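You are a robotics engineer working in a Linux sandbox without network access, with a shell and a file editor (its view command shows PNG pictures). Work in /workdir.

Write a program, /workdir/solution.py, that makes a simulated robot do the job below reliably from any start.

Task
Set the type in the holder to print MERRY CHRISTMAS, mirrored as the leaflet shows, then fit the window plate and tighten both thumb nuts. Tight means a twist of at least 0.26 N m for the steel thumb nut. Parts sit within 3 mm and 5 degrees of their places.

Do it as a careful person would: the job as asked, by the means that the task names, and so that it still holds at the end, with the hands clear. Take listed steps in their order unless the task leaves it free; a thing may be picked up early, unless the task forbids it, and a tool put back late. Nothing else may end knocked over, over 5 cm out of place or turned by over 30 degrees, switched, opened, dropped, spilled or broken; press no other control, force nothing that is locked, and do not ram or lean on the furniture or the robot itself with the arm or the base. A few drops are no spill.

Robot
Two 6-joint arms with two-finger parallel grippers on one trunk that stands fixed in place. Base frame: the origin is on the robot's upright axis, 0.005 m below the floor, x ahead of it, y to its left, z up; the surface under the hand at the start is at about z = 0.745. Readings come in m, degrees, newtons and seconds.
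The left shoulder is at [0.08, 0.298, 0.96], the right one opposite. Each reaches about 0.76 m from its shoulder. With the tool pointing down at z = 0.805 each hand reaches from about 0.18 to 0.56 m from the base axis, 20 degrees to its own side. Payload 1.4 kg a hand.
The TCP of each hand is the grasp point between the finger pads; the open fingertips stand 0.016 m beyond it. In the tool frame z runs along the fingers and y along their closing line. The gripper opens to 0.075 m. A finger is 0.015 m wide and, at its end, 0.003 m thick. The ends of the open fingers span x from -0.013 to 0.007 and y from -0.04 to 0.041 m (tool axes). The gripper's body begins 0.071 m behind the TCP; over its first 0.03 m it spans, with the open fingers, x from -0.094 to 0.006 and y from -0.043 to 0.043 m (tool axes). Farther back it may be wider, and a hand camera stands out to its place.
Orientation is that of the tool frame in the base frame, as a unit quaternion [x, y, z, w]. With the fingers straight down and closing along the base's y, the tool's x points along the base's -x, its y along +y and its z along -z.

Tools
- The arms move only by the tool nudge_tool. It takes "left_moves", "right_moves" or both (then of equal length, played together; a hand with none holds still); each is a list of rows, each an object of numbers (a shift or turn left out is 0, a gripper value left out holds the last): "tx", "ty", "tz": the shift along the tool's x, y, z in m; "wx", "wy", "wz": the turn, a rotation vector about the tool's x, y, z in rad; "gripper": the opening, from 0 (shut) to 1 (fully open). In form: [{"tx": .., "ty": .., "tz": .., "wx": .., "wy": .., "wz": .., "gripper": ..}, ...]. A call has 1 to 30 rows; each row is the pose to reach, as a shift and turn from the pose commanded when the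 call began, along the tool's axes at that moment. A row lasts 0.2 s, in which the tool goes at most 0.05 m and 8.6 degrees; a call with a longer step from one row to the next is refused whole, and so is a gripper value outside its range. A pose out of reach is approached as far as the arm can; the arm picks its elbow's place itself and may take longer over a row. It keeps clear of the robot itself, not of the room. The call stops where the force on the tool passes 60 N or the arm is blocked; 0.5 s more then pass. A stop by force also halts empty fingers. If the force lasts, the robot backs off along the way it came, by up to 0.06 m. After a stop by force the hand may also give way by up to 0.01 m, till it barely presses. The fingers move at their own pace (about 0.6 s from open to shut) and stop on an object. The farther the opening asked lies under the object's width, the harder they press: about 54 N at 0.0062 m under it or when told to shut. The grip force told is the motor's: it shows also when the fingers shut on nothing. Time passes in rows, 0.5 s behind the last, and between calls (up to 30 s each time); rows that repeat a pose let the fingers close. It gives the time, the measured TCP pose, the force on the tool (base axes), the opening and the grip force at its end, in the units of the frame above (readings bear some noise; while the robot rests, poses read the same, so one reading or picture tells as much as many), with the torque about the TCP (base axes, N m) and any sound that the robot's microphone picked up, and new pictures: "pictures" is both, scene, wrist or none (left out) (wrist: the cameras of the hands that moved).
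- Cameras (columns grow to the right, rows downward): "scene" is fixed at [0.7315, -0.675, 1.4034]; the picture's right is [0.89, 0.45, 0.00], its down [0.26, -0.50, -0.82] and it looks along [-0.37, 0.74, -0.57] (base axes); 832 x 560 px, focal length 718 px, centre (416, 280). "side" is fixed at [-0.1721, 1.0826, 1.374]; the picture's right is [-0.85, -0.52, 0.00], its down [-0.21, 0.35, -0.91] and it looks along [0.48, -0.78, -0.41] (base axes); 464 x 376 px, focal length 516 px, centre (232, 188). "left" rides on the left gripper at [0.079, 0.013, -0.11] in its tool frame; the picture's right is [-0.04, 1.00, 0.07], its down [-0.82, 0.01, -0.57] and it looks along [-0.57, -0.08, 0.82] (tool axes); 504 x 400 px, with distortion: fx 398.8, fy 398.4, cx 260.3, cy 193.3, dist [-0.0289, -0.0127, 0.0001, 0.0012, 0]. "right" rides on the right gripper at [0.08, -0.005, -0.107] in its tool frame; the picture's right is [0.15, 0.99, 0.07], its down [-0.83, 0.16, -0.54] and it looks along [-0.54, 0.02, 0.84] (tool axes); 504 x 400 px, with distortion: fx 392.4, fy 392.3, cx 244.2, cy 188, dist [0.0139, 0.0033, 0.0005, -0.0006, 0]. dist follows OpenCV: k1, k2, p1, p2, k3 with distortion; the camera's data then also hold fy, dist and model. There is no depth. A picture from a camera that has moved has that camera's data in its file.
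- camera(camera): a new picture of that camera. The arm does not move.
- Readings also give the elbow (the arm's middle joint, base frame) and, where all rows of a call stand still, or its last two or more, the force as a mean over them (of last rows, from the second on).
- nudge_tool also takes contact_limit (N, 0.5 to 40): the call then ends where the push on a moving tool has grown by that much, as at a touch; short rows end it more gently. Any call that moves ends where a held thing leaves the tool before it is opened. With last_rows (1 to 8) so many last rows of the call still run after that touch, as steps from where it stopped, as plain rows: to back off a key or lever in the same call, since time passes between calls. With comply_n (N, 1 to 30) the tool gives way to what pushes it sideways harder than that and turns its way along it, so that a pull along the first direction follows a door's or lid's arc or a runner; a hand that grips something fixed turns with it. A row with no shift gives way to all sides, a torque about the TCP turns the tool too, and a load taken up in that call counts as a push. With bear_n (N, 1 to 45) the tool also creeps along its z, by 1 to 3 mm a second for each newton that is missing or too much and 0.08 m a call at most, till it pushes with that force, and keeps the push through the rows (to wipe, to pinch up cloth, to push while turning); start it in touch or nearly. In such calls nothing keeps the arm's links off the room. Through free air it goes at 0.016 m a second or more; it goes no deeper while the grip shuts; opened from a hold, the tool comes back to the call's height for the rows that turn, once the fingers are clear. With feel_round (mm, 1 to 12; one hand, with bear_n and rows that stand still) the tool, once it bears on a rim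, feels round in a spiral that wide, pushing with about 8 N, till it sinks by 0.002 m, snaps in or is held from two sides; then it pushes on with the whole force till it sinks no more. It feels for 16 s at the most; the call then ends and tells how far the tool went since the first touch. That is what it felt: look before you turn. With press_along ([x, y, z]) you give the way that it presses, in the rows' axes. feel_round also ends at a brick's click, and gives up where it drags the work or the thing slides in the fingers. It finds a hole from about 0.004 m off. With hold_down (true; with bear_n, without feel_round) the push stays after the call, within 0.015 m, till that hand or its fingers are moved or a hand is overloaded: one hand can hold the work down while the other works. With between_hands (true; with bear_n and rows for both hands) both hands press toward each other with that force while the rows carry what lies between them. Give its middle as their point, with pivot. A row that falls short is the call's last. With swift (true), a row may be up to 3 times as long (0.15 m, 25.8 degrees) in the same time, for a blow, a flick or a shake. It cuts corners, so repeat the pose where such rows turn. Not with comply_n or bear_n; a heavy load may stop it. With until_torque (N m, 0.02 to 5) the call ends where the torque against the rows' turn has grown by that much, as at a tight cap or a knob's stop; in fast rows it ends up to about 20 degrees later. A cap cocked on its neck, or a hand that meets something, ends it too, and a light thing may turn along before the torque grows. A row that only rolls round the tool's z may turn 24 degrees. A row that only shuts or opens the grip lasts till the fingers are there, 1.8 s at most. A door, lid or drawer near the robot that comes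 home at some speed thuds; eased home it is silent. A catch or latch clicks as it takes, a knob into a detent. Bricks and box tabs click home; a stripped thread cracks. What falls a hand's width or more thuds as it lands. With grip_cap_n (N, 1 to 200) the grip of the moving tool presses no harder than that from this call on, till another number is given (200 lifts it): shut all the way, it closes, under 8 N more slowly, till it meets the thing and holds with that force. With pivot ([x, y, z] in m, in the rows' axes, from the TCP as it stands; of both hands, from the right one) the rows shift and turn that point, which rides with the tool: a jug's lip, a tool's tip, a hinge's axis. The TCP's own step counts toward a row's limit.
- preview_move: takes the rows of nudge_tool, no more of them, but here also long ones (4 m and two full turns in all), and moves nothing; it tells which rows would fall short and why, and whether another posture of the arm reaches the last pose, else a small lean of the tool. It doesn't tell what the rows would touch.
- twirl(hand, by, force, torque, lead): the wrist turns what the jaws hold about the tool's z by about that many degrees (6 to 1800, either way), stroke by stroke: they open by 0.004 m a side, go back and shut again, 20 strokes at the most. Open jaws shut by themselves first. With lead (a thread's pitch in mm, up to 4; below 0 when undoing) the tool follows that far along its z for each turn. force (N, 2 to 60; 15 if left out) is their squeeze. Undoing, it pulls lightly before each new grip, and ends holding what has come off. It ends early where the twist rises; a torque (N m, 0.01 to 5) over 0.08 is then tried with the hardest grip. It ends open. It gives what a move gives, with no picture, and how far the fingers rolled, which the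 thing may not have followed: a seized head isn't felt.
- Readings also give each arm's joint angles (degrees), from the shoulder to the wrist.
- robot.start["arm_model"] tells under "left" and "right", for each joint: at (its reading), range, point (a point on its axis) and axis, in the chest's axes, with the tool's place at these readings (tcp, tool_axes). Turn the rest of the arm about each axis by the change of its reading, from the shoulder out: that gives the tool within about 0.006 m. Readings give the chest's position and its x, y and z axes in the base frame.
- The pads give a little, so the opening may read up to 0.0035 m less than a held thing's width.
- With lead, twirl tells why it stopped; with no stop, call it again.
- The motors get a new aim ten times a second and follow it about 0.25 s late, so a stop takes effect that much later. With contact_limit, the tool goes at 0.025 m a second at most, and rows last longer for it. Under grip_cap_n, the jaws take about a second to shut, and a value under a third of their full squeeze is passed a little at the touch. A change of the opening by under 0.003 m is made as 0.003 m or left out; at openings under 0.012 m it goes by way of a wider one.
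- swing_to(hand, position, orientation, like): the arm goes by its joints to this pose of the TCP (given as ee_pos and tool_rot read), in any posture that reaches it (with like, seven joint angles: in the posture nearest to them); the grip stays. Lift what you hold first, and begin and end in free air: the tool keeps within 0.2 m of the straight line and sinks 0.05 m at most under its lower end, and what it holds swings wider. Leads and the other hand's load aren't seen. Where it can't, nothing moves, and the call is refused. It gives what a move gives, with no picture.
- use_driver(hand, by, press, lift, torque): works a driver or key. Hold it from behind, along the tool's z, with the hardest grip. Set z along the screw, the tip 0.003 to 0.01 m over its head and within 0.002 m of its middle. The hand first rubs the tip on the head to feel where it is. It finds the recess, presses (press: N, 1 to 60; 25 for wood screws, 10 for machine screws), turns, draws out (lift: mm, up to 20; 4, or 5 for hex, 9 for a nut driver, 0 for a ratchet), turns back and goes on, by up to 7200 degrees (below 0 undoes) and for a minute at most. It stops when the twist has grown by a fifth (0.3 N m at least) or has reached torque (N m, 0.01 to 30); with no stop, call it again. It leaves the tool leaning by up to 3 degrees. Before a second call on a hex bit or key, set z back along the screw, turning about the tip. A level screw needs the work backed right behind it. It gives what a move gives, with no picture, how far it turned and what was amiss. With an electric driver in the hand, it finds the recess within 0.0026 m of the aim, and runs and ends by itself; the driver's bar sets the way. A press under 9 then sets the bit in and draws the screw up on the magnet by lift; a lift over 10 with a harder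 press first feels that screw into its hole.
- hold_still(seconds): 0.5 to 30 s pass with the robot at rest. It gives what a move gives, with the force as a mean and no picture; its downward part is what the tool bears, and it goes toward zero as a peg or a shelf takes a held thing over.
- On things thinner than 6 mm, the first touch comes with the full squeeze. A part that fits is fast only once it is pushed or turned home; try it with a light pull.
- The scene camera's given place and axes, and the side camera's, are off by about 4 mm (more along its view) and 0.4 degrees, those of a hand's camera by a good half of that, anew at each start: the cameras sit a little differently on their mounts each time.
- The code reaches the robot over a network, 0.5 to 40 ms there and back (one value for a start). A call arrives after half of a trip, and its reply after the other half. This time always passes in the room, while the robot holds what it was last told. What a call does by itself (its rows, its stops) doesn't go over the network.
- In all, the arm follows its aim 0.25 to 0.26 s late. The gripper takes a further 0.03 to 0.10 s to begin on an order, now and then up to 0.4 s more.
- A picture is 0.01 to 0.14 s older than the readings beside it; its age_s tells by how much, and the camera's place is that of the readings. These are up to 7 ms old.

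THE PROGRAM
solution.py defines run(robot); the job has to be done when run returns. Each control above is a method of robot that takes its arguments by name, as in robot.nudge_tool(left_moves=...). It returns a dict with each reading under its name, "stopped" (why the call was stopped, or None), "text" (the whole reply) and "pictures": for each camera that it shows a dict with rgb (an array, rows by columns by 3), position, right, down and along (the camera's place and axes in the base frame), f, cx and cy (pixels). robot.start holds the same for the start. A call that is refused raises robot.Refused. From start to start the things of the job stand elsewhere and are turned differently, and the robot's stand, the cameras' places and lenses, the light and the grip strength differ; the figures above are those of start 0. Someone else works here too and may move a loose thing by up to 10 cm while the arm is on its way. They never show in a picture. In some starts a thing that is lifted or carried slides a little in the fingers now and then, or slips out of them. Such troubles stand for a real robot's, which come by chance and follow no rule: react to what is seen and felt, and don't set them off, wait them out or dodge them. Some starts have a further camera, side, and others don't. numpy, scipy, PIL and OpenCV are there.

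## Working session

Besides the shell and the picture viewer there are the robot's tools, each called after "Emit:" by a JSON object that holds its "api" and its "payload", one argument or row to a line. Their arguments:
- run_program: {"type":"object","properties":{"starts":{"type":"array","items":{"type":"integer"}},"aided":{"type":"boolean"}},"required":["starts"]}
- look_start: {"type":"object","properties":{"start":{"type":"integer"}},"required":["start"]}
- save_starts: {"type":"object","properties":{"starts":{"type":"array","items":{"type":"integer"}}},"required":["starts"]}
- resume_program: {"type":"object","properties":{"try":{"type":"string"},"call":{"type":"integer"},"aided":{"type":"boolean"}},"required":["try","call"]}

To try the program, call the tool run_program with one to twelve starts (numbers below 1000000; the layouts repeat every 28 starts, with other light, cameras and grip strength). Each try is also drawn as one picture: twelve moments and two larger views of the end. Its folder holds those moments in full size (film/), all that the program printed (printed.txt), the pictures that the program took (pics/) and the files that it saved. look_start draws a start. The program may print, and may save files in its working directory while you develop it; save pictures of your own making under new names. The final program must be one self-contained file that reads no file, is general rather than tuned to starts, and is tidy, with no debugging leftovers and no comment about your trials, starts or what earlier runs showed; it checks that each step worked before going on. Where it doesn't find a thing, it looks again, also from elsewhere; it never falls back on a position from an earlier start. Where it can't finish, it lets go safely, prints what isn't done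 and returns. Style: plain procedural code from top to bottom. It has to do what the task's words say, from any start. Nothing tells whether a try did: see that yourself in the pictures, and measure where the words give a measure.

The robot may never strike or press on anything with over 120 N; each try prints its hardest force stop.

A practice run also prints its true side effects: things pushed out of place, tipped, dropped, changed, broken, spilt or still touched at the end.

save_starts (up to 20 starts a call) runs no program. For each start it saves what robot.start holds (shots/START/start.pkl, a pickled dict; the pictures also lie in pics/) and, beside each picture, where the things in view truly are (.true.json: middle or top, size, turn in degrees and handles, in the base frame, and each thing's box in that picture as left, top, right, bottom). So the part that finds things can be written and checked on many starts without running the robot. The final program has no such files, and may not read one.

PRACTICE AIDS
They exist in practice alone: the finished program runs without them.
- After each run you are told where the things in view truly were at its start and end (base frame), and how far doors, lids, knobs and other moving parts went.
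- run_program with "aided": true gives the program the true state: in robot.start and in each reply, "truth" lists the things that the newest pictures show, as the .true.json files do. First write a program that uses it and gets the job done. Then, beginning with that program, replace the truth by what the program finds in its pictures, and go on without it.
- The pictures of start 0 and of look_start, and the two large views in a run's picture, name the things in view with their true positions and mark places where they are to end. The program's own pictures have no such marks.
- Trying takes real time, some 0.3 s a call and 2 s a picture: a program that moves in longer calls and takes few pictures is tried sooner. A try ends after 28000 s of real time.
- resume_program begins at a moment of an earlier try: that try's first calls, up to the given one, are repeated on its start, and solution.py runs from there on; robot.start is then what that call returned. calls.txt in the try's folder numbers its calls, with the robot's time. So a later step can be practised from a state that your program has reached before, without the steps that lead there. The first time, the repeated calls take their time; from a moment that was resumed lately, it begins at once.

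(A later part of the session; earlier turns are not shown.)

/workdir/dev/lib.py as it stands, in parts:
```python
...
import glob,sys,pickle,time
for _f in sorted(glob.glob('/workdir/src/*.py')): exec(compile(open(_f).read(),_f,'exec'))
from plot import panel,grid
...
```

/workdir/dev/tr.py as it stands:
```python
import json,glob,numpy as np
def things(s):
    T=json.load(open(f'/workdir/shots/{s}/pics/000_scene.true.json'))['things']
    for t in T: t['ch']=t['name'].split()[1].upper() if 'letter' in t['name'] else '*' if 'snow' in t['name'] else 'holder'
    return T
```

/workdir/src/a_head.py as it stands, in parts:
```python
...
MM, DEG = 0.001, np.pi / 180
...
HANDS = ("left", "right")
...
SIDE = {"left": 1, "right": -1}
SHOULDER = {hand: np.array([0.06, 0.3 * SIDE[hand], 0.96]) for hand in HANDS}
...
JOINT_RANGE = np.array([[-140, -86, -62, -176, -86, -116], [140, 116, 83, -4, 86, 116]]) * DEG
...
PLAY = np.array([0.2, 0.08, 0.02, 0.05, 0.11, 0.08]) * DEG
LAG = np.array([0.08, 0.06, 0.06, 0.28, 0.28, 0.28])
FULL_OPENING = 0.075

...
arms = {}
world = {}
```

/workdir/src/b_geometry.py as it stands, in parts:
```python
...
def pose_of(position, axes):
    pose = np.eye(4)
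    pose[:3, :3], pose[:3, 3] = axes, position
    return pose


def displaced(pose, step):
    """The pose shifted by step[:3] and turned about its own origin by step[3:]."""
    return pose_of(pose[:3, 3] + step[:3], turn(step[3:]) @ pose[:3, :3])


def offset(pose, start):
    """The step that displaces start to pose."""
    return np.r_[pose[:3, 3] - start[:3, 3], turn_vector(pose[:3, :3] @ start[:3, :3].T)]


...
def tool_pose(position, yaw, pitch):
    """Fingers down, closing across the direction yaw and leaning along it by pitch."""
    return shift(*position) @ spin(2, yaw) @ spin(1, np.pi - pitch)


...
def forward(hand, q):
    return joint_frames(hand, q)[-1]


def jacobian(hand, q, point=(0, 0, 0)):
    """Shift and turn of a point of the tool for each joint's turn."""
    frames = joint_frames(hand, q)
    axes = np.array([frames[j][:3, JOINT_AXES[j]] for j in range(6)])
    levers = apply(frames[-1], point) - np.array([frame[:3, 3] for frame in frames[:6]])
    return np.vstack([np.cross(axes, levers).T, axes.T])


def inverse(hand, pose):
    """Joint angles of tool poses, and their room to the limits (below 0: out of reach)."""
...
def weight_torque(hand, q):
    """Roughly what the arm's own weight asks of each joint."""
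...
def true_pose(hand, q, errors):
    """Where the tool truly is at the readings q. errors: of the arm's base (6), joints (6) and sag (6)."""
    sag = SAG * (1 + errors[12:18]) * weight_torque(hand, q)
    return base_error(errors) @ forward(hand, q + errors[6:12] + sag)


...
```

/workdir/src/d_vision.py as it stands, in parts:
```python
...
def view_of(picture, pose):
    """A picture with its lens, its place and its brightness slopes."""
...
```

```bash
cd /workdir
cat > src/c_motion.py <<'EOF'
# ---------------------------------------------------------------- moving

def take_readings(reply):
    for hand in HANDS:
        arm, side = arms[hand], SIDE[hand]
        q = (np.delete(reply[hand + "_joint angles"], 2) - [0, 0, 90, 90, 90, 0]) * DEG * [-side, 1, 1, 1, side, side]
        slope = jacobian(hand, q)[:3]
        miss = reply[hand + "_ee_pos"] - forward(hand, q)[:3, 3]
        arm["q"] = q = q + slope.T @ np.linalg.solve(slope @ slope.T + 0.03 * np.eye(3), miss)
        arm["links"] = np.clip(arm.get("links", q), q - PLAY, q + PLAY)
        arm["width"] = reply[hand + "_gripper_width"]
        arm["torque"] = np.array(reply[hand + "_ft_torque"])
    return reply


def tool(hand):
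    return true_pose(hand, arms[hand]["links"], arms[hand]["errors"])


def swing(hand, pose):
    """Go to a pose as the motors read it; this also makes the commanded pose known."""
    take_readings(world["robot"].swing_to(hand=hand, position=pose[:3, 3].tolist(),
                                          orientation=Rotation.from_matrix(pose[:3, :3]).as_quat().tolist()))
    arms[hand]["command"] = pose


def command(hand, joint_rows, width=None, **options):
    """Give the motors a list of aims, one for each row."""
    arm, poses = arms[hand], []
    for pose in forward(hand, np.asarray(joint_rows)):
        last = poses[-1] if poses else arm["command"]
        step = offset(pose, last)
        parts = 1 + int(max(norm(step[:3]) / 0.048, norm(step[3:]) / (8.3 * DEG)))
        poses += [displaced(last, step * (k + 1) / parts) for k in range(parts)]
    while poses:
        back, rows = inv(arm["command"]), []
        while poses and len(rows) < 30:
            step = offset(back @ poses[0], np.eye(4))
            if norm(step[3:]) > 2.0:
                break
            rows.append(dict(zip(("tx", "ty", "tz", "wx", "wy", "wz"), step.round(7).tolist())))
            arm["command"] = poses.pop(0)
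        if width is not None:
            rows[0]["gripper"] = float(np.clip(width / FULL_OPENING, 0, 1))
        reply = take_readings(world["robot"].nudge_tool(**{hand + "_moves": rows}, **options))
        if reply["stopped"]:
            swing(hand, forward(hand, arm["q"]))
            arm["aim"] = arm["q"]
            return reply
    arm["aim"] = np.array(joint_rows[-1])
    return reply


def dead_band(hand, q):
    """The middle and the half width of the band of aims in which friction keeps each joint still."""
    load = weight_torque(hand, q)
    back, forth = arms[hand]["drag"]
    return DROOP * load + (back + forth) / 2, FRICTION + LOAD_FRICTION * np.abs(load) + (forth - back) / 2


def follow(hand, path, width=None):
    """Lead the joints along a path, one point a row, aiming ahead by their friction and lag."""
    path = np.vstack([arms[hand]["q"], path])
    speed = np.gradient(path, axis=0) / 0.2
    middle, friction = dead_band(hand, path)
    rows = path + middle + friction * np.tanh(speed / (0.2 * DEG)) + LAG * speed
    return command(hand, np.vstack([rows, path[-1] + middle[-1]]), width)


def grip(hand, width, force=200):
    """Open or shut the fingers while the arm stays as it is."""
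    command(hand, [arms[hand]["aim"]] * 3, width, grip_cap_n=force)
    return arms[hand]["width"]


def eased(start, end, rows):
    share = (1 - np.cos(np.arange(1, rows + 1) / rows * np.pi)) / 2
    return start + share[:, None] * (end - start)


def joint_move(hand, goal, width=None):
    q = arms[hand]["q"]
    step = offset(forward(hand, goal), forward(hand, q))
    rows = 2 + int(max(norm(step[:3]) / 0.025, norm(step[3:]) / (4.5 * DEG), np.abs(goal - q).max() / (5 * DEG)))
    return follow(hand, eased(q, goal, rows), width)


def look(hand):
    arm = arms[hand]
    view = view_of(world["robot"].camera(camera=hand)["pictures"][hand], tool(hand) @ arm["camera"])
    view.update(hand=hand, links=arm["links"], width=arm["width"])
    return view


def rest_pose(hand):
    return tool_pose((0.24, 0.53 * SIDE[hand], 0.98), 50 * DEG * SIDE[hand], 10 * DEG)


def wake(robot):
    world.clear()
    world["robot"] = robot
    for hand in HANDS:
        picture = robot.start["pictures"][hand]
        axes = Rotation.from_matrix(np.c_[picture["right"], picture["down"], picture["along"]]).as_matrix()
        read = pose_of(robot.start[hand + "_ee_pos"], Rotation.from_quat(robot.start[hand + "_tool_rot"]).as_matrix())
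        arms[hand] = {"camera": inv(read) @ pose_of(picture["position"], axes), "errors": np.zeros(18),
                      "drag": np.zeros((2, 6))}
    take_readings(robot.start)


EOF
python3 - <<'EOF'
s=open('src/a_head.py').read()
s=s.replace("FULL_OPENING =","""FRICTION = np.array([0.5, 0.6, 0.6, 0.85, 0.95, 0.9]) * DEG
LOAD_FRICTION = np.array([0, 0.1, 0.1, 0, 0, 0]) * DEG
DROOP = np.array([0, -0.025, 0, 0, 0, 0]) * DEG
FULL_OPENING =""")
open('src/a_head.py','w').write(s)
EOF
cat > dev/logwrap.py <<'EOF'

# ---- development logging
import pickle as _pk, time as _tm, traceback as _tb, builtins as _bi
_LOG=[];_TXT=[];_STATE={}
def dbg(*a):
    with np.printoptions(precision=2,suppress=True,linewidth=200):
        _TXT.append('[%d] '%len(_LOG)+' '.join('%.3g'%x if isinstance(x,(float,np.floating)) else str(x) for x in a))
class _Rec:
    def __init__(s,r): s._r=r;s.start=r.start;s.Refused=r.Refused
    def __getattr__(s,n):
        def f(**k):
            try: r=getattr(s._r,n)(**k)
            except s._r.Refused as e:
                _LOG.append((n,k,str(e)));dbg('REFUSED',n,e);raise
            _LOG.append((n,k,_pack(r)))
            if r.get('stopped'): dbg('STOPPED',r['stopped'])
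            odd={a:b for a,b in r.items() if not a.startswith(('left_','right_','chest','left joints allow','right joints allow')) and a not in('stopped','text','pictures','clock','taken','truth')}
            if odd: dbg('SAID',n,odd)
            return r
        return f
def _pack(r):
    d={a:b for a,b in r.items() if a not in('text','pictures')}
    d['pictures']={k:dict(c,rgb=cv2.imencode('.png',c['rgb'])[1]) for k,c in r.get('pictures',{}).items()}
    return d
def mark(name):
    _STATE[len(_LOG)]=_pk.dumps((arms,{k:v for k,v in world.items() if k not in('robot','views')}));dbg('MARK',name)
_run=run
def run(robot):
    t=_tm.time();c=_tm.process_time()
    try: _run(_Rec(robot))
    except Exception: dbg(_tb.format_exc());_bi.print(_tb.format_exc()[-300:])
    _bi.print('real %.0f cpu %.0f'%(_tm.time()-t,_tm.process_time()-c))
    _pk.dump((_pack(robot.start),_LOG,_STATE),open('log.pkl','wb'));open('dbg.txt','w').write('\n'.join(_TXT)+'\n')
EOF
cat > dev/build.py <<'EOF'
"""build.py [final] [extra.py] [state=RUN:CALL]"""
import sys,glob,re,pickle,base64,zlib
s=''.join(open(f).read() for f in sorted(glob.glob('/workdir/src/*.py')))
if 'final' in sys.argv:
    s=re.sub(r'^ *(dbg|mark)\(.*\n','',s,flags=re.M).rstrip()+'\n'
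else:
    for a in sys.argv[1:]:
        if a.startswith('state='):
            r,c=a[6:].split(':');st=pickle.load(open(f'/workdir/runs/{r}/log.pkl','rb'))[2][int(c)]
            s+=f'''
def restore(robot):
    import pickle,base64,zlib
    a,w=pickle.loads(zlib.decompress(base64.b64decode({base64.b64encode(zlib.compress(st))!r})))
    arms.update(a);world.update(w);world['robot']=robot
'''
        else: s+=open(a).read()
    s+=open('/workdir/dev/logwrap.py').read()
compile(s,'solution.py','exec');open('/workdir/solution.py','w').write(s);print(len(s.splitlines()),'lines')
EOF
cat > dev/e1.py <<'EOF'
def run(robot):
    wake(robot);rng=np.random.default_rng(int(abs(robot.start['left_ee_pos'][1])*1e4))
    for h in HANDS: swing(h,rest_pose(h))
    take_readings(robot.hold_still(seconds=.5))
    def go(h,T,w=None):
        q,room=inverse(h,T)
        if room<0: dbg('unreach');return False
        joint_move(h,q,w);dbg('big',(arms[h]['q']-q)/DEG);return True
    go('right',tool_pose((0.36,-0.05,1.0),90*DEG,70*DEG),.075)
    for yaw,w in((0,.075),(0,0),(-45,0),(-90,0),(-90,.075),(-130,.075),(40,.075),(80,.075),(80,0)):
        if go('left',tool_pose((0.36,0.10,0.95),yaw*DEG,0),w): grip('left',w);look('right');look('left');mark('hand')
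    go('right',rest_pose('right'))
    for h in HANDS:
        for r,yaw,pitch in((0.3,0,0),(0.46,-60,15),(0.62,0,40)):
            az=-20*DEG*SIDE[h]
            go(h,tool_pose(np.r_[SHOULDER[h][:2]+r*np.array([np.cos(az),np.sin(az)]),0.89],az+yaw*DEG*SIDE[h],pitch*DEG),.03)
            q0=arms[h]['q'].copy()
            for k in range(45):
                q=arms[h]['q'];n=1 if k%5<3 else 2 if k%5==3 else 4
                sg=np.where(np.abs(q-q0)>1.*DEG,-np.sign(q-q0),rng.choice([-1,1],6))
                d=sg*rng.uniform(.05,{1:.7,2:1.5,4:3}[n],6)*DEG*(rng.random(6)<.7)
                follow(h,q+d*np.arange(1,n+1)[:,None]/n)
                _STATE['s%d'%len(_LOG)]=(h,n,q,d,arms[h]['q'].copy())
                if r==.46: look(h)
        go(h,rest_pose(h))
EOF
python3 dev/build.py dev/e1.py; cat > dev/t9.py <<'EOF'
from lib import *
st=pickle.load(open('shots/3/start.pkl','rb'))
class R: start=st
wake(R)
for h in HANDS:
    T=forward(h,arms[h]['q']);print((T[:3,3]-st[h+'_ee_pos'])*1000,Rotation.from_matrix(T[:3,:3]).as_quat(),st[h+'_tool_rot'],(inverse(h,T)[0]-arms[h]['q'])/DEG,weight_torque(h,arms[h]['q']),inverse(h,rest_pose(h))[1])
q=np.random.uniform(*JOINT_RANGE,(5,6))*.4;q[:,1]=.5;print(np.abs(inverse('left',forward('left',q))[0]-q).max())
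print(inverse('right',tool_pose((0.36,-0.05,1.0),90*DEG,70*DEG)))
EOF
python3 dev/t9.py
```

```text
521 lines
[ 0.02 -0.07  0.  ] [ 0.01  1.   -0.01 -0.  ] [0.005, 1.0, -0.006, -0.004] [-0. -0.  0. -0.  0.  0.] [ 0.    6.72  4.94  0.18  0.01 -0.  ] 0.34019406798708074
[-0.02 -0.03  0.02] [-0.01  1.   -0.    0.  ] [-0.008, 1.0, -0.003, 0.001] [ 0. -0.  0. -0. -0. -0.] [0.   6.93 4.95 0.17 0.   0.  ] 0.34019406798708074
6.661338147750939e-16
(array([ 0.35,  0.03,  0.5 , -1.28,  1.08,  0.76]), np.float64(0.417887820373108))
```

```bash
cd /workdir && ls . src dev runs && cat src/a_head.py src/b_geometry.py
```

```text
.:
dev
pics
runs
shots
solution.py
src
start0
v

dev:
G0.pkl
G18.pkl
G2.pkl
G21.pkl
G24.pkl
G7.pkl
P0.pkl
P18.pkl
P2.pkl
P21.pkl
P24.pkl
P7.pkl
build.py
e1.py
gridfit.py
kin.py
lib.py
logwrap.py
m1.py
mont.py
plot.py
t1.py
t2.py
t3.py
t4.py
t5.py
t6.py
t7.py
t8.py
t9.py
tr.py

runs:
003_start0
004_start0
004_start5
006_start0
007_start0
007_start18
007_start2
007_start21
007_start24
007_start7

src:
a_head.py
b_geometry.py
c_motion.py
d_vision.py
"""Set the type MERRY CHRISTMAS in its holder, fit the window plate and tighten both thumb nuts."""
import itertools

import cv2
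import numpy as np
from numpy.linalg import inv, norm
from scipy.optimize import least_squares
from scipy.spatial.transform import Rotation

MM, DEG = 0.001, np.pi / 180

# The robot. Both arms are reckoned with the same joint signs, from an upright upper arm and a level forearm.
HANDS = ("left", "right")
OTHER = {"left": "right", "right": "left"}
SIDE = {"left": 1, "right": -1}
SHOULDER = {hand: np.array([0.06, 0.3 * SIDE[hand], 0.96]) for hand in HANDS}
JOINT_AXES = (2, 1, 1, 1, 0, 2)
LINKS = np.array([[0.02, 0, 0], [0, 0, 0.264], [0.245, 0, 0.06], [0, 0, -0.074], [0, 0, 0], [-0.044, 0, -0.1663]])
JOINT_RANGE = np.array([[-140, -86, -62, -176, -86, -116], [140, 116, 83, -4, 86, 116]]) * DEG
LINK_MASS = (0, 1.3, 1.0, 0.45, 0.4, 0.6)
LINK_CENTRE = np.array([[0, 0, 0], [0, 0, 0.13], [0.12, 0, 0.03], [0.04, 0, -0.074], [0, 0, -0.035], [0, 0, -0.076]])
SAG = np.array([0, 0.06, -0.03, 0.55, 0.75, 0]) * DEG
PLAY = np.array([0.2, 0.08, 0.02, 0.05, 0.11, 0.08]) * DEG
LAG = np.array([0.08, 0.06, 0.06, 0.28, 0.28, 0.28])
FRICTION = np.array([0.5, 0.6, 0.6, 0.85, 0.95, 0.9]) * DEG
LOAD_FRICTION = np.array([0, 0.1, 0.1, 0, 0, 0]) * DEG
DROOP = np.array([0, -0.025, 0, 0, 0, 0]) * DEG
FULL_OPENING = 0.075

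# The work is reckoned in a frame in which the mat's top has this height; each arm is calibrated to that frame.
MAT_TOP, MAT_THICKNESS = 0.748, 0.0077

arms = {}
world = {}


# ---------------------------------------------------------------- geometry

def turn(vector):
    """Rotation matrices of rotation vectors."""
    vector = np.asarray(vector, float)
    return Rotation.from_rotvec(vector.reshape(-1, 3)).as_matrix().reshape(vector.shape[:-1] + (3, 3))


def turn_vector(matrix):
    return Rotation.from_matrix(matrix).as_rotvec()


def shift(x=0.0, y=0.0, z=0.0):
    """Poses (4 x 4) of plain shifts."""
    xyz = np.stack(np.broadcast_arrays(x, y, z), -1)
    pose = np.zeros(xyz.shape[:-1] + (4, 4)) + np.eye(4)
    pose[..., :3, 3] = xyz
    return pose


def spin(axis, angle):
    """Poses (4 x 4) of plain turns about axis 0, 1 or 2."""
    a, b = (axis + 1) % 3, (axis + 2) % 3
    pose = np.zeros(np.shape(angle) + (4, 4)) + np.eye(4)
    pose[..., a, a] = pose[..., b, b] = np.cos(angle)
    pose[..., b, a] = np.sin(angle)
    pose[..., a, b] = -np.sin(angle)
    return pose


def pose_of(position, axes):
    pose = np.eye(4)
    pose[:3, :3], pose[:3, 3] = axes, position
    return pose


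def displaced(pose, step):
    """The pose shifted by step[:3] and turned about its own origin by step[3:]."""
    return pose_of(pose[:3, 3] + step[:3], turn(step[3:]) @ pose[:3, :3])


def offset(pose, start):
    """The step that displaces start to pose."""
    return np.r_[pose[:3, 3] - start[:3, 3], turn_vector(pose[:3, :3] @ start[:3, :3].T)]


def apply(pose, points):
    return np.asarray(points) @ pose[:3, :3].T + pose[:3, 3]


def heading(pose):
    return np.arctan2(pose[..., 1, 0], pose[..., 0, 0])


def wrap(angle, period=2 * np.pi):
    return (angle + period / 2) % period - period / 2


def tool_pose(position, yaw, pitch):
    """Fingers down, closing across the direction yaw and leaning along it by pitch."""
    return shift(*position) @ spin(2, yaw) @ spin(1, np.pi - pitch)


# ---------------------------------------------------------------- the arms' kinematics

def joint_frames(hand, q):
    """The frame of each of the six joints, and last that of the tool."""
    frames, pose = [], shift(*SHOULDER[hand])
    for j in range(6):
        pose = pose @ spin(JOINT_AXES[j], q[..., j])
        frames.append(pose)
        pose = pose @ shift(*LINKS[j])
    return frames + [pose @ spin(1, np.pi)]


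def forward(hand, q):
    return joint_frames(hand, q)[-1]


def jacobian(hand, q, point=(0, 0, 0)):
    """Shift and turn of a point of the tool for each joint's turn."""
    frames = joint_frames(hand, q)
    axes = np.array([frames[j][:3, JOINT_AXES[j]] for j in range(6)])
    levers = apply(frames[-1], point) - np.array([frame[:3, 3] for frame in frames[:6]])
    return np.vstack([np.cross(axes, levers).T, axes.T])


def inverse(hand, pose):
    """Joint angles of tool poses, and their room to the limits (below 0: out of reach)."""
    axes = pose[..., :3, :3] * [-1, 1, -1]
    wrist = pose[..., :3, 3] - axes @ LINKS[5] - SHOULDER[hand]
    azimuth = np.arctan2(wrist[..., 1], wrist[..., 0])
    local = spin(2, -azimuth)[..., :3, :3] @ axes
    pitch = np.arctan2(local[..., 0, 2], local[..., 2, 2])
    side = -np.arcsin(np.clip(local[..., 1, 2], -1, 1))
    roll = np.arctan2(local[..., 1, 0], local[..., 1, 1])
    out = np.hypot(wrist[..., 0], wrist[..., 1]) - LINKS[0, 0] - LINKS[3, 2] * np.sin(pitch)
    up = wrist[..., 2] - LINKS[3, 2] * np.cos(pitch)
    upper, fore = LINKS[1, 2], norm(LINKS[2])
    cosine = (out ** 2 + up ** 2 - upper ** 2 - fore ** 2) / (2 * upper * fore)
    bend = np.arccos(np.clip(cosine, -1, np.cos(8 * DEG)))
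    lift = np.arctan2(out, up) - np.arctan2(fore * np.sin(bend), upper + fore * np.cos(bend))
    elbow = bend - np.arctan2(LINKS[2, 0], LINKS[2, 2])
    q = np.stack([azimuth, lift, elbow, pitch - lift - elbow, side, roll], -1)
    return q, np.minimum(q - JOINT_RANGE[0], JOINT_RANGE[1] - q).min(-1)


def weight_torque(hand, q):
    """Roughly what the arm's own weight asks of each joint."""
    frames = joint_frames(hand, q)
    torque, mass, moment = np.zeros(np.shape(q)), 0.0, 0.0
    for j in range(5, 0, -1):
        mass += LINK_MASS[j]
        moment = moment + LINK_MASS[j] * (frames[j] @ np.r_[LINK_CENTRE[j], 1])[..., :2]
        lever, axis = moment - mass * frames[j][..., :2, 3], frames[j][..., :2, JOINT_AXES[j]]
        torque[..., j] = 9.81 * (lever[..., 0] * axis[..., 1] - lever[..., 1] * axis[..., 0])
    return torque


def true_pose(hand, q, errors):
    """Where the tool truly is at the readings q. errors: of the arm's base (6), joints (6) and sag (6)."""
    sag = SAG * (1 + errors[12:18]) * weight_torque(hand, q)
    return base_error(errors) @ forward(hand, q + errors[6:12] + sag)


def base_error(errors):
    return displaced(shift(0.5, 0, MAT_TOP), errors[:6]) @ shift(-0.5, 0, -MAT_TOP)


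def readings_for(hand, pose):
    """The joint readings at which the tool truly has these poses, and their room to the limits."""
    errors = arms[hand]["errors"]
    q, _ = inverse(hand, inv(base_error(errors)) @ pose)
    q = q - errors[6:12] - SAG * (1 + errors[12:18]) * weight_torque(hand, q - errors[6:12])
    return q, np.minimum(q - JOINT_RANGE[0], JOINT_RANGE[1] - q).min(-1)
```

```bash
cd /workdir && cat src/c_motion.py src/d_vision.py
```

```text
# ---------------------------------------------------------------- moving

def take_readings(reply):
    for hand in HANDS:
        arm, side = arms[hand], SIDE[hand]
        q = (np.delete(reply[hand + "_joint angles"], 2) - [0, 0, 90, 90, 90, 0]) * DEG * [-side, 1, 1, 1, side, side]
        slope = jacobian(hand, q)[:3]
        miss = reply[hand + "_ee_pos"] - forward(hand, q)[:3, 3]
        arm["q"] = q = q + slope.T @ np.linalg.solve(slope @ slope.T + 0.03 * np.eye(3), miss)
        arm["links"] = np.clip(arm.get("links", q), q - PLAY, q + PLAY)
        arm["width"] = reply[hand + "_gripper_width"]
        arm["torque"] = np.array(reply[hand + "_ft_torque"])
    return reply


def tool(hand):
    return true_pose(hand, arms[hand]["links"], arms[hand]["errors"])


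def swing(hand, pose):
    """Go to a pose as the motors read it; this also makes the commanded pose known."""
    take_readings(world["robot"].swing_to(hand=hand, position=pose[:3, 3].tolist(),
                                          orientation=Rotation.from_matrix(pose[:3, :3]).as_quat().tolist()))
    arms[hand]["command"] = pose


def command(hand, joint_rows, width=None, **options):
    """Give the motors a list of aims, one for each row."""
    arm, poses = arms[hand], []
    for pose in forward(hand, np.asarray(joint_rows)):
        last = poses[-1] if poses else arm["command"]
        step = offset(pose, last)
        parts = 1 + int(max(norm(step[:3]) / 0.048, norm(step[3:]) / (8.3 * DEG)))
        poses += [displaced(last, step * (k + 1) / parts) for k in range(parts)]
    while poses:
        back, rows = inv(arm["command"]), []
        while poses and len(rows) < 30:
            step = offset(back @ poses[0], np.eye(4))
            if norm(step[3:]) > 2.0:
                break
            rows.append(dict(zip(("tx", "ty", "tz", "wx", "wy", "wz"), step.round(7).tolist())))
            arm["command"] = poses.pop(0)
        if width is not None:
            rows[0]["gripper"] = float(np.clip(width / FULL_OPENING, 0, 1))
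        reply = take_readings(world["robot"].nudge_tool(**{hand + "_moves": rows}, **options))
        if reply["stopped"]:
            swing(hand, forward(hand, arm["q"]))
            arm["aim"] = arm["q"]
            return reply
    arm["aim"] = np.array(joint_rows[-1])
    return reply


def dead_band(hand, q):
    """The middle and the half width of the band of aims in which friction keeps each joint still."""
    load = weight_torque(hand, q)
    back, forth = arms[hand]["drag"]
    return DROOP * load + (back + forth) / 2, FRICTION + LOAD_FRICTION * np.abs(load) + (forth - back) / 2


def follow(hand, path, width=None):
    """Lead the joints along a path, one point a row, aiming ahead by their friction and lag."""
    path = np.vstack([arms[hand]["q"], path])
    speed = np.gradient(path, axis=0) / 0.2
    middle, friction = dead_band(hand, path)
    rows = path + middle + friction * np.tanh(speed / (0.2 * DEG)) + LAG * speed
    return command(hand, np.vstack([rows, path[-1] + middle[-1]]), width)


def grip(hand, width, force=200):
    """Open or shut the fingers while the arm stays as it is."""
    command(hand, [arms[hand]["aim"]] * 3, width, grip_cap_n=force)
    return arms[hand]["width"]


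def eased(start, end, rows):
    share = (1 - np.cos(np.arange(1, rows + 1) / rows * np.pi)) / 2
    return start + share[:, None] * (end - start)


def joint_move(hand, goal, width=None):
    q = arms[hand]["q"]
    step = offset(forward(hand, goal), forward(hand, q))
    rows = 2 + int(max(norm(step[:3]) / 0.025, norm(step[3:]) / (4.5 * DEG), np.abs(goal - q).max() / (5 * DEG)))
    return follow(hand, eased(q, goal, rows), width)


def look(hand):
    arm = arms[hand]
    view = view_of(world["robot"].camera(camera=hand)["pictures"][hand], tool(hand) @ arm["camera"])
    view.update(hand=hand, links=arm["links"], width=arm["width"])
    return view


def rest_pose(hand):
    return tool_pose((0.24, 0.53 * SIDE[hand], 0.98), 50 * DEG * SIDE[hand], 10 * DEG)


def wake(robot):
    world.clear()
    world["robot"] = robot
    for hand in HANDS:
        picture = robot.start["pictures"][hand]
        axes = Rotation.from_matrix(np.c_[picture["right"], picture["down"], picture["along"]]).as_matrix()
        read = pose_of(robot.start[hand + "_ee_pos"], Rotation.from_quat(robot.start[hand + "_tool_rot"]).as_matrix())
        arms[hand] = {"camera": inv(read) @ pose_of(picture["position"], axes), "errors": np.zeros(18),
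                      "drag": np.zeros((2, 6))}
    take_readings(robot.start)


# ---------------------------------------------------------------- pictures

def view_of(picture, pose):
    """A picture with its lens, its place and its brightness slopes."""
    rgb = picture["rgb"].astype(np.float32)
    soft = cv2.GaussianBlur(rgb, (0, 0), 0.8)
    level = np.sqrt((cv2.GaussianBlur(rgb.mean(2), (0, 0), 6) + 10) / 100)[..., None]
    lens = np.array([[picture["f"], 0, picture["cx"] - 0.5], [0, picture.get("fy", picture["f"]), picture["cy"] - 0.5],
                     [0, 0, 1]])
    return {"rgb": rgb, "soft": soft, "lens": lens, "dist": np.array(picture.get("dist", np.zeros(5)), float),
            "du": cv2.Sobel(soft, -1, 1, 0) / (8 * level), "dv": cv2.Sobel(soft, -1, 0, 1) / (8 * level),
            "pose": pose, "free": np.pad(np.ones(np.subtract(rgb.shape[:2], 6), np.float32), 3)}


def project(view, points):
    """Pixels of points; those behind or far beside the camera land outside the picture."""
    local = (points - view["pose"][:3, 3]) @ view["pose"][:3, :3]
    depth = np.maximum(local[..., 2], 1e-4)
    x, y = np.clip(local[..., 0] / depth, -1.1, 1.1), np.clip(local[..., 1] / depth, -1.1, 1.1)
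    k1, k2, p1, p2, _ = view["dist"]
    r2 = x * x + y * y
    bulge = 1 + r2 * (k1 + k2 * r2)
    x, y = x * bulge + 2 * p1 * x * y + p2 * (r2 + 2 * x * x), y * bulge + p1 * (r2 + 2 * y * y) + 2 * p2 * x * y
    lens = view["lens"]
    return np.stack([x * lens[0, 0] + lens[0, 2], y * lens[1, 1] + lens[1, 2]], -1)


def sight_lines(view, pixels):
    flat = cv2.undistortPoints(np.asarray(pixels, float).reshape(-1, 1, 2), view["lens"], view["dist"])[:, 0]
    return np.c_[flat, np.ones(len(flat))] @ view["pose"][:3, :3].T


def sample(image, pixels):
    """The image's values at pixels, 0 outside it."""
    flat = pixels.reshape(-1, 2).astype(np.float32)
    padded = np.zeros((len(flat) // 1024 + 1, 1024, 2), np.float32)
    padded.reshape(-1, 2)[:len(flat)] = flat
    values = cv2.remap(image, padded, None, cv2.INTER_LINEAR).reshape((-1,) + image.shape[2:])
    return values[:len(flat)].reshape(pixels.shape[:-1] + image.shape[2:])


def behind(eye, points, boxes, slack=0.2 * MM):
    """Which points are hidden from the eye by boxes (pairs of corners), all in one frame."""
    hidden = np.zeros(len(points), bool)
    pace = 1 / (points - eye + 1e-12)
    for low, high in boxes:
        a, b = (low + slack - eye) * pace, (high - slack - eye) * pace
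        enter, leave = np.minimum(a, b).max(1), np.maximum(a, b).min(1)
        hidden |= (enter < leave) & (enter < 1) & (leave > 0)
    return hidden


def in_sight(view, shape, pose, covers=()):
    """The edge points of a shape at pose that the view shows. covers: (boxes, pose) of things in the way."""
    eye = view["pose"][:3, 3]
    own_eye, edges = apply(inv(pose), eye), shape["edges"]
    towards = own_eye - edges[:, :3]
    facing = (towards * edges[:, 6:9]).sum(1) >= 0.17 * norm(towards, axis=1) * norm(edges[:, 6:9], axis=1)
    edges = edges[facing & (sample(view["free"], project(view, apply(pose, edges[:, :3]))) > 0.99)]
    edges = edges[~behind(own_eye, edges[:, :3], shape["boxes"])]
    for boxes, place in covers:
        back = inv(place)
        edges = edges[~behind(apply(back, eye), apply(back @ pose, edges[:, :3]), boxes, -0.7 * MM)]
    return edges


def edge_pixels(view, edges, pose):
    """Points, pixels and pixel normals (to the darker side, if one is known) of edge points."""
    points = apply(pose, edges[:, :3])
    pixels = project(view, points)
    along = project(view, points + 1e-4 * edges[:, 3:6] @ pose[:3, :3].T) - pixels
    return points, pixels, along[:, ::-1] * [-1, 1] / (norm(along, axis=1)[:, None] + 1e-12)


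def edge_strength(view, pixels, normals, signed):
    """How strong an edge runs through each pixel across its normal."""
    du, dv = sample(view["du"], pixels), sample(view["dv"], pixels)
    nu, nv = normals[..., :1].astype(np.float32), normals[..., 1:].astype(np.float32)
    across, along = du * nu + dv * nv, du * nv - dv * nu
    size = np.sqrt(np.einsum("...k,...k", across, across) / 2.5)
    return np.where(signed, -across[..., 0], size), np.sqrt(np.einsum("...k,...k", along, along) / 2.5)


def edge_merit(view, pixels, normals, signed):
    across, along = edge_strength(view, pixels, normals, signed)
    clear = np.maximum(across - 1.5 * along - 0.4, 0)
    return clear / (clear + 1.5)


def merits(views, shape, pose, shifts, covers=()):
    """How well (0 to 1) the shape's edges are borne out at the pose moved by each of the shifts."""
    total, count = np.zeros(len(shifts)), 0.1 * len(shape["edges"])
    for view in views:
        edges = in_sight(view, shape, pose, covers)
        if len(edges):
            points, _, normals = edge_pixels(view, edges, pose)
            pixels = project(view, points + shifts[:, None])
            total += edge_merit(view, pixels, normals, edges[:, 6:9].any(1)).sum(1)
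            count += len(edges)
    return total / count


def merit(views, shape, pose, covers=()):
    return merits(views, shape, pose, np.zeros((1, 3)), covers)[0]


def edge_matches(view, edges, pose, reach):
    """Points and normals of edge points, the picture's edge nearest to each, and the weight of that match."""
    points, pixels, normals = edge_pixels(view, edges, pose)
    steps = np.arange(-reach - 0.5, reach + 0.6, 0.5)
    line = pixels[:, None] + steps[:, None] * normals[:, None]
    across, along = edge_strength(view, line, normals[:, None], edges[:, 6:9].any(1)[:, None])
    left, middle, right = across[:, :-2], across[:, 1:-1], across[:, 2:]
    clear = np.maximum(middle - along[:, 1:-1] - 0.4, 0) * ((middle >= left) & (middle > right))
    best = (np.sqrt(clear) * np.exp(-(steps[1:-1] / reach) ** 2)).argmax(1)
    left, middle, right, clear = (a[np.arange(len(best)), best] for a in (left, middle, right, clear))
    found = steps[best + 1] + 0.25 * np.clip((right - left) / np.maximum(2 * middle - left - right, 1e-6), -1, 1)
    return points, normals, pixels + found[:, None] * normals, clear / (clear + 2.5)


def fit(views, shape, pose, spread, reaches=(4, 2.5, 1.5), covers=(), axes=np.eye(3), prior=None):
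    """Refine a pose on the edges in the views. spread: how far it may be off, in shift and turn about axes.

    Gives the pose and the information matrix that the pictures alone lend it."""
    prior = pose if prior is None else prior
    frame = np.kron(np.eye(2), axes)
    firmness = frame @ np.diag(1 / np.square(spread)) @ frame.T
    information = np.zeros((6, 6))
    for reach in reaches:
        seen = [(view, in_sight(view, shape, pose, covers)) for view in views]
        matches = [(view, edges[:, :3]) + edge_matches(view, edges, pose, reach)[1:] for view, edges in seen if len(edges)]
        for _ in range(3):
            information, pull = np.zeros((6, 6)), firmness @ offset(prior, pose)
            for view, own, normals, found, weight in matches:
                points = apply(pose, own)
                pixels = project(view, points + 1e-5 * np.eye(4, 3)[:, None])
                slope = ((pixels[:3] - pixels[3]) * normals).sum(2).T / 1e-5
                slope = np.c_[slope, np.cross(points - pose[:3, 3], slope)]
                miss = ((found - pixels[3]) * normals).sum(1)
                trust = weight / (1 + (miss / (0.4 * reach)) ** 2) / 0.7 ** 2
                information += (slope * trust[:, None]).T @ slope
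                pull += slope.T @ (trust * miss)
            pose = displaced(pose, np.linalg.solve(information + firmness, pull))
    return pose, information


def edge_line(start, end, step, face=(0, 0, 0)):
    """Edge points: place, direction and, where the face to its left is the brighter one, that face's normal."""
    start, end = np.array(start, float), np.array(end, float)
    length = norm(end - start)
    count = max(1, round(length / step))
    places = start + (np.arange(count)[:, None] + 0.5) / count * (end - start)
    return np.c_[places, np.tile(np.r_[(end - start) / length, face], (count, 1))]


def edge_loop(corners, z, step, face=(0, 0, 0)):
    return np.vstack([edge_line((*a, z), (*b, z), step, face) for a, b in zip(corners, corners[1:] + corners[:1])])


def rectangle(half_x, half_y, y=0.0):
    return [(-half_x, y - half_y), (half_x, y - half_y), (half_x, y + half_y), (-half_x, y + half_y)]


def circle(radius, count, x=0.0):
    return [(x + radius * np.cos(a), radius * np.sin(a)) for a in np.arange(count) * 2 * np.pi / count]


def box(half_x, half_y, bottom, top, x=0.0, y=0.0):
    return np.array([[x - half_x, y - half_y, bottom], [x + half_x, y + half_y, top]])


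def shape_of(edges, boxes, unit):
    return {"edges": np.vstack(edges) * np.r_[[unit] * 3, [1] * 6], "boxes": [corners * unit for corners in boxes]}


def square_shifts(reach, step):
    line = np.arange(-round(reach / step), round(reach / step) + 1) * step
    return np.array([(x, y, 0) for x in line for y in line])
```

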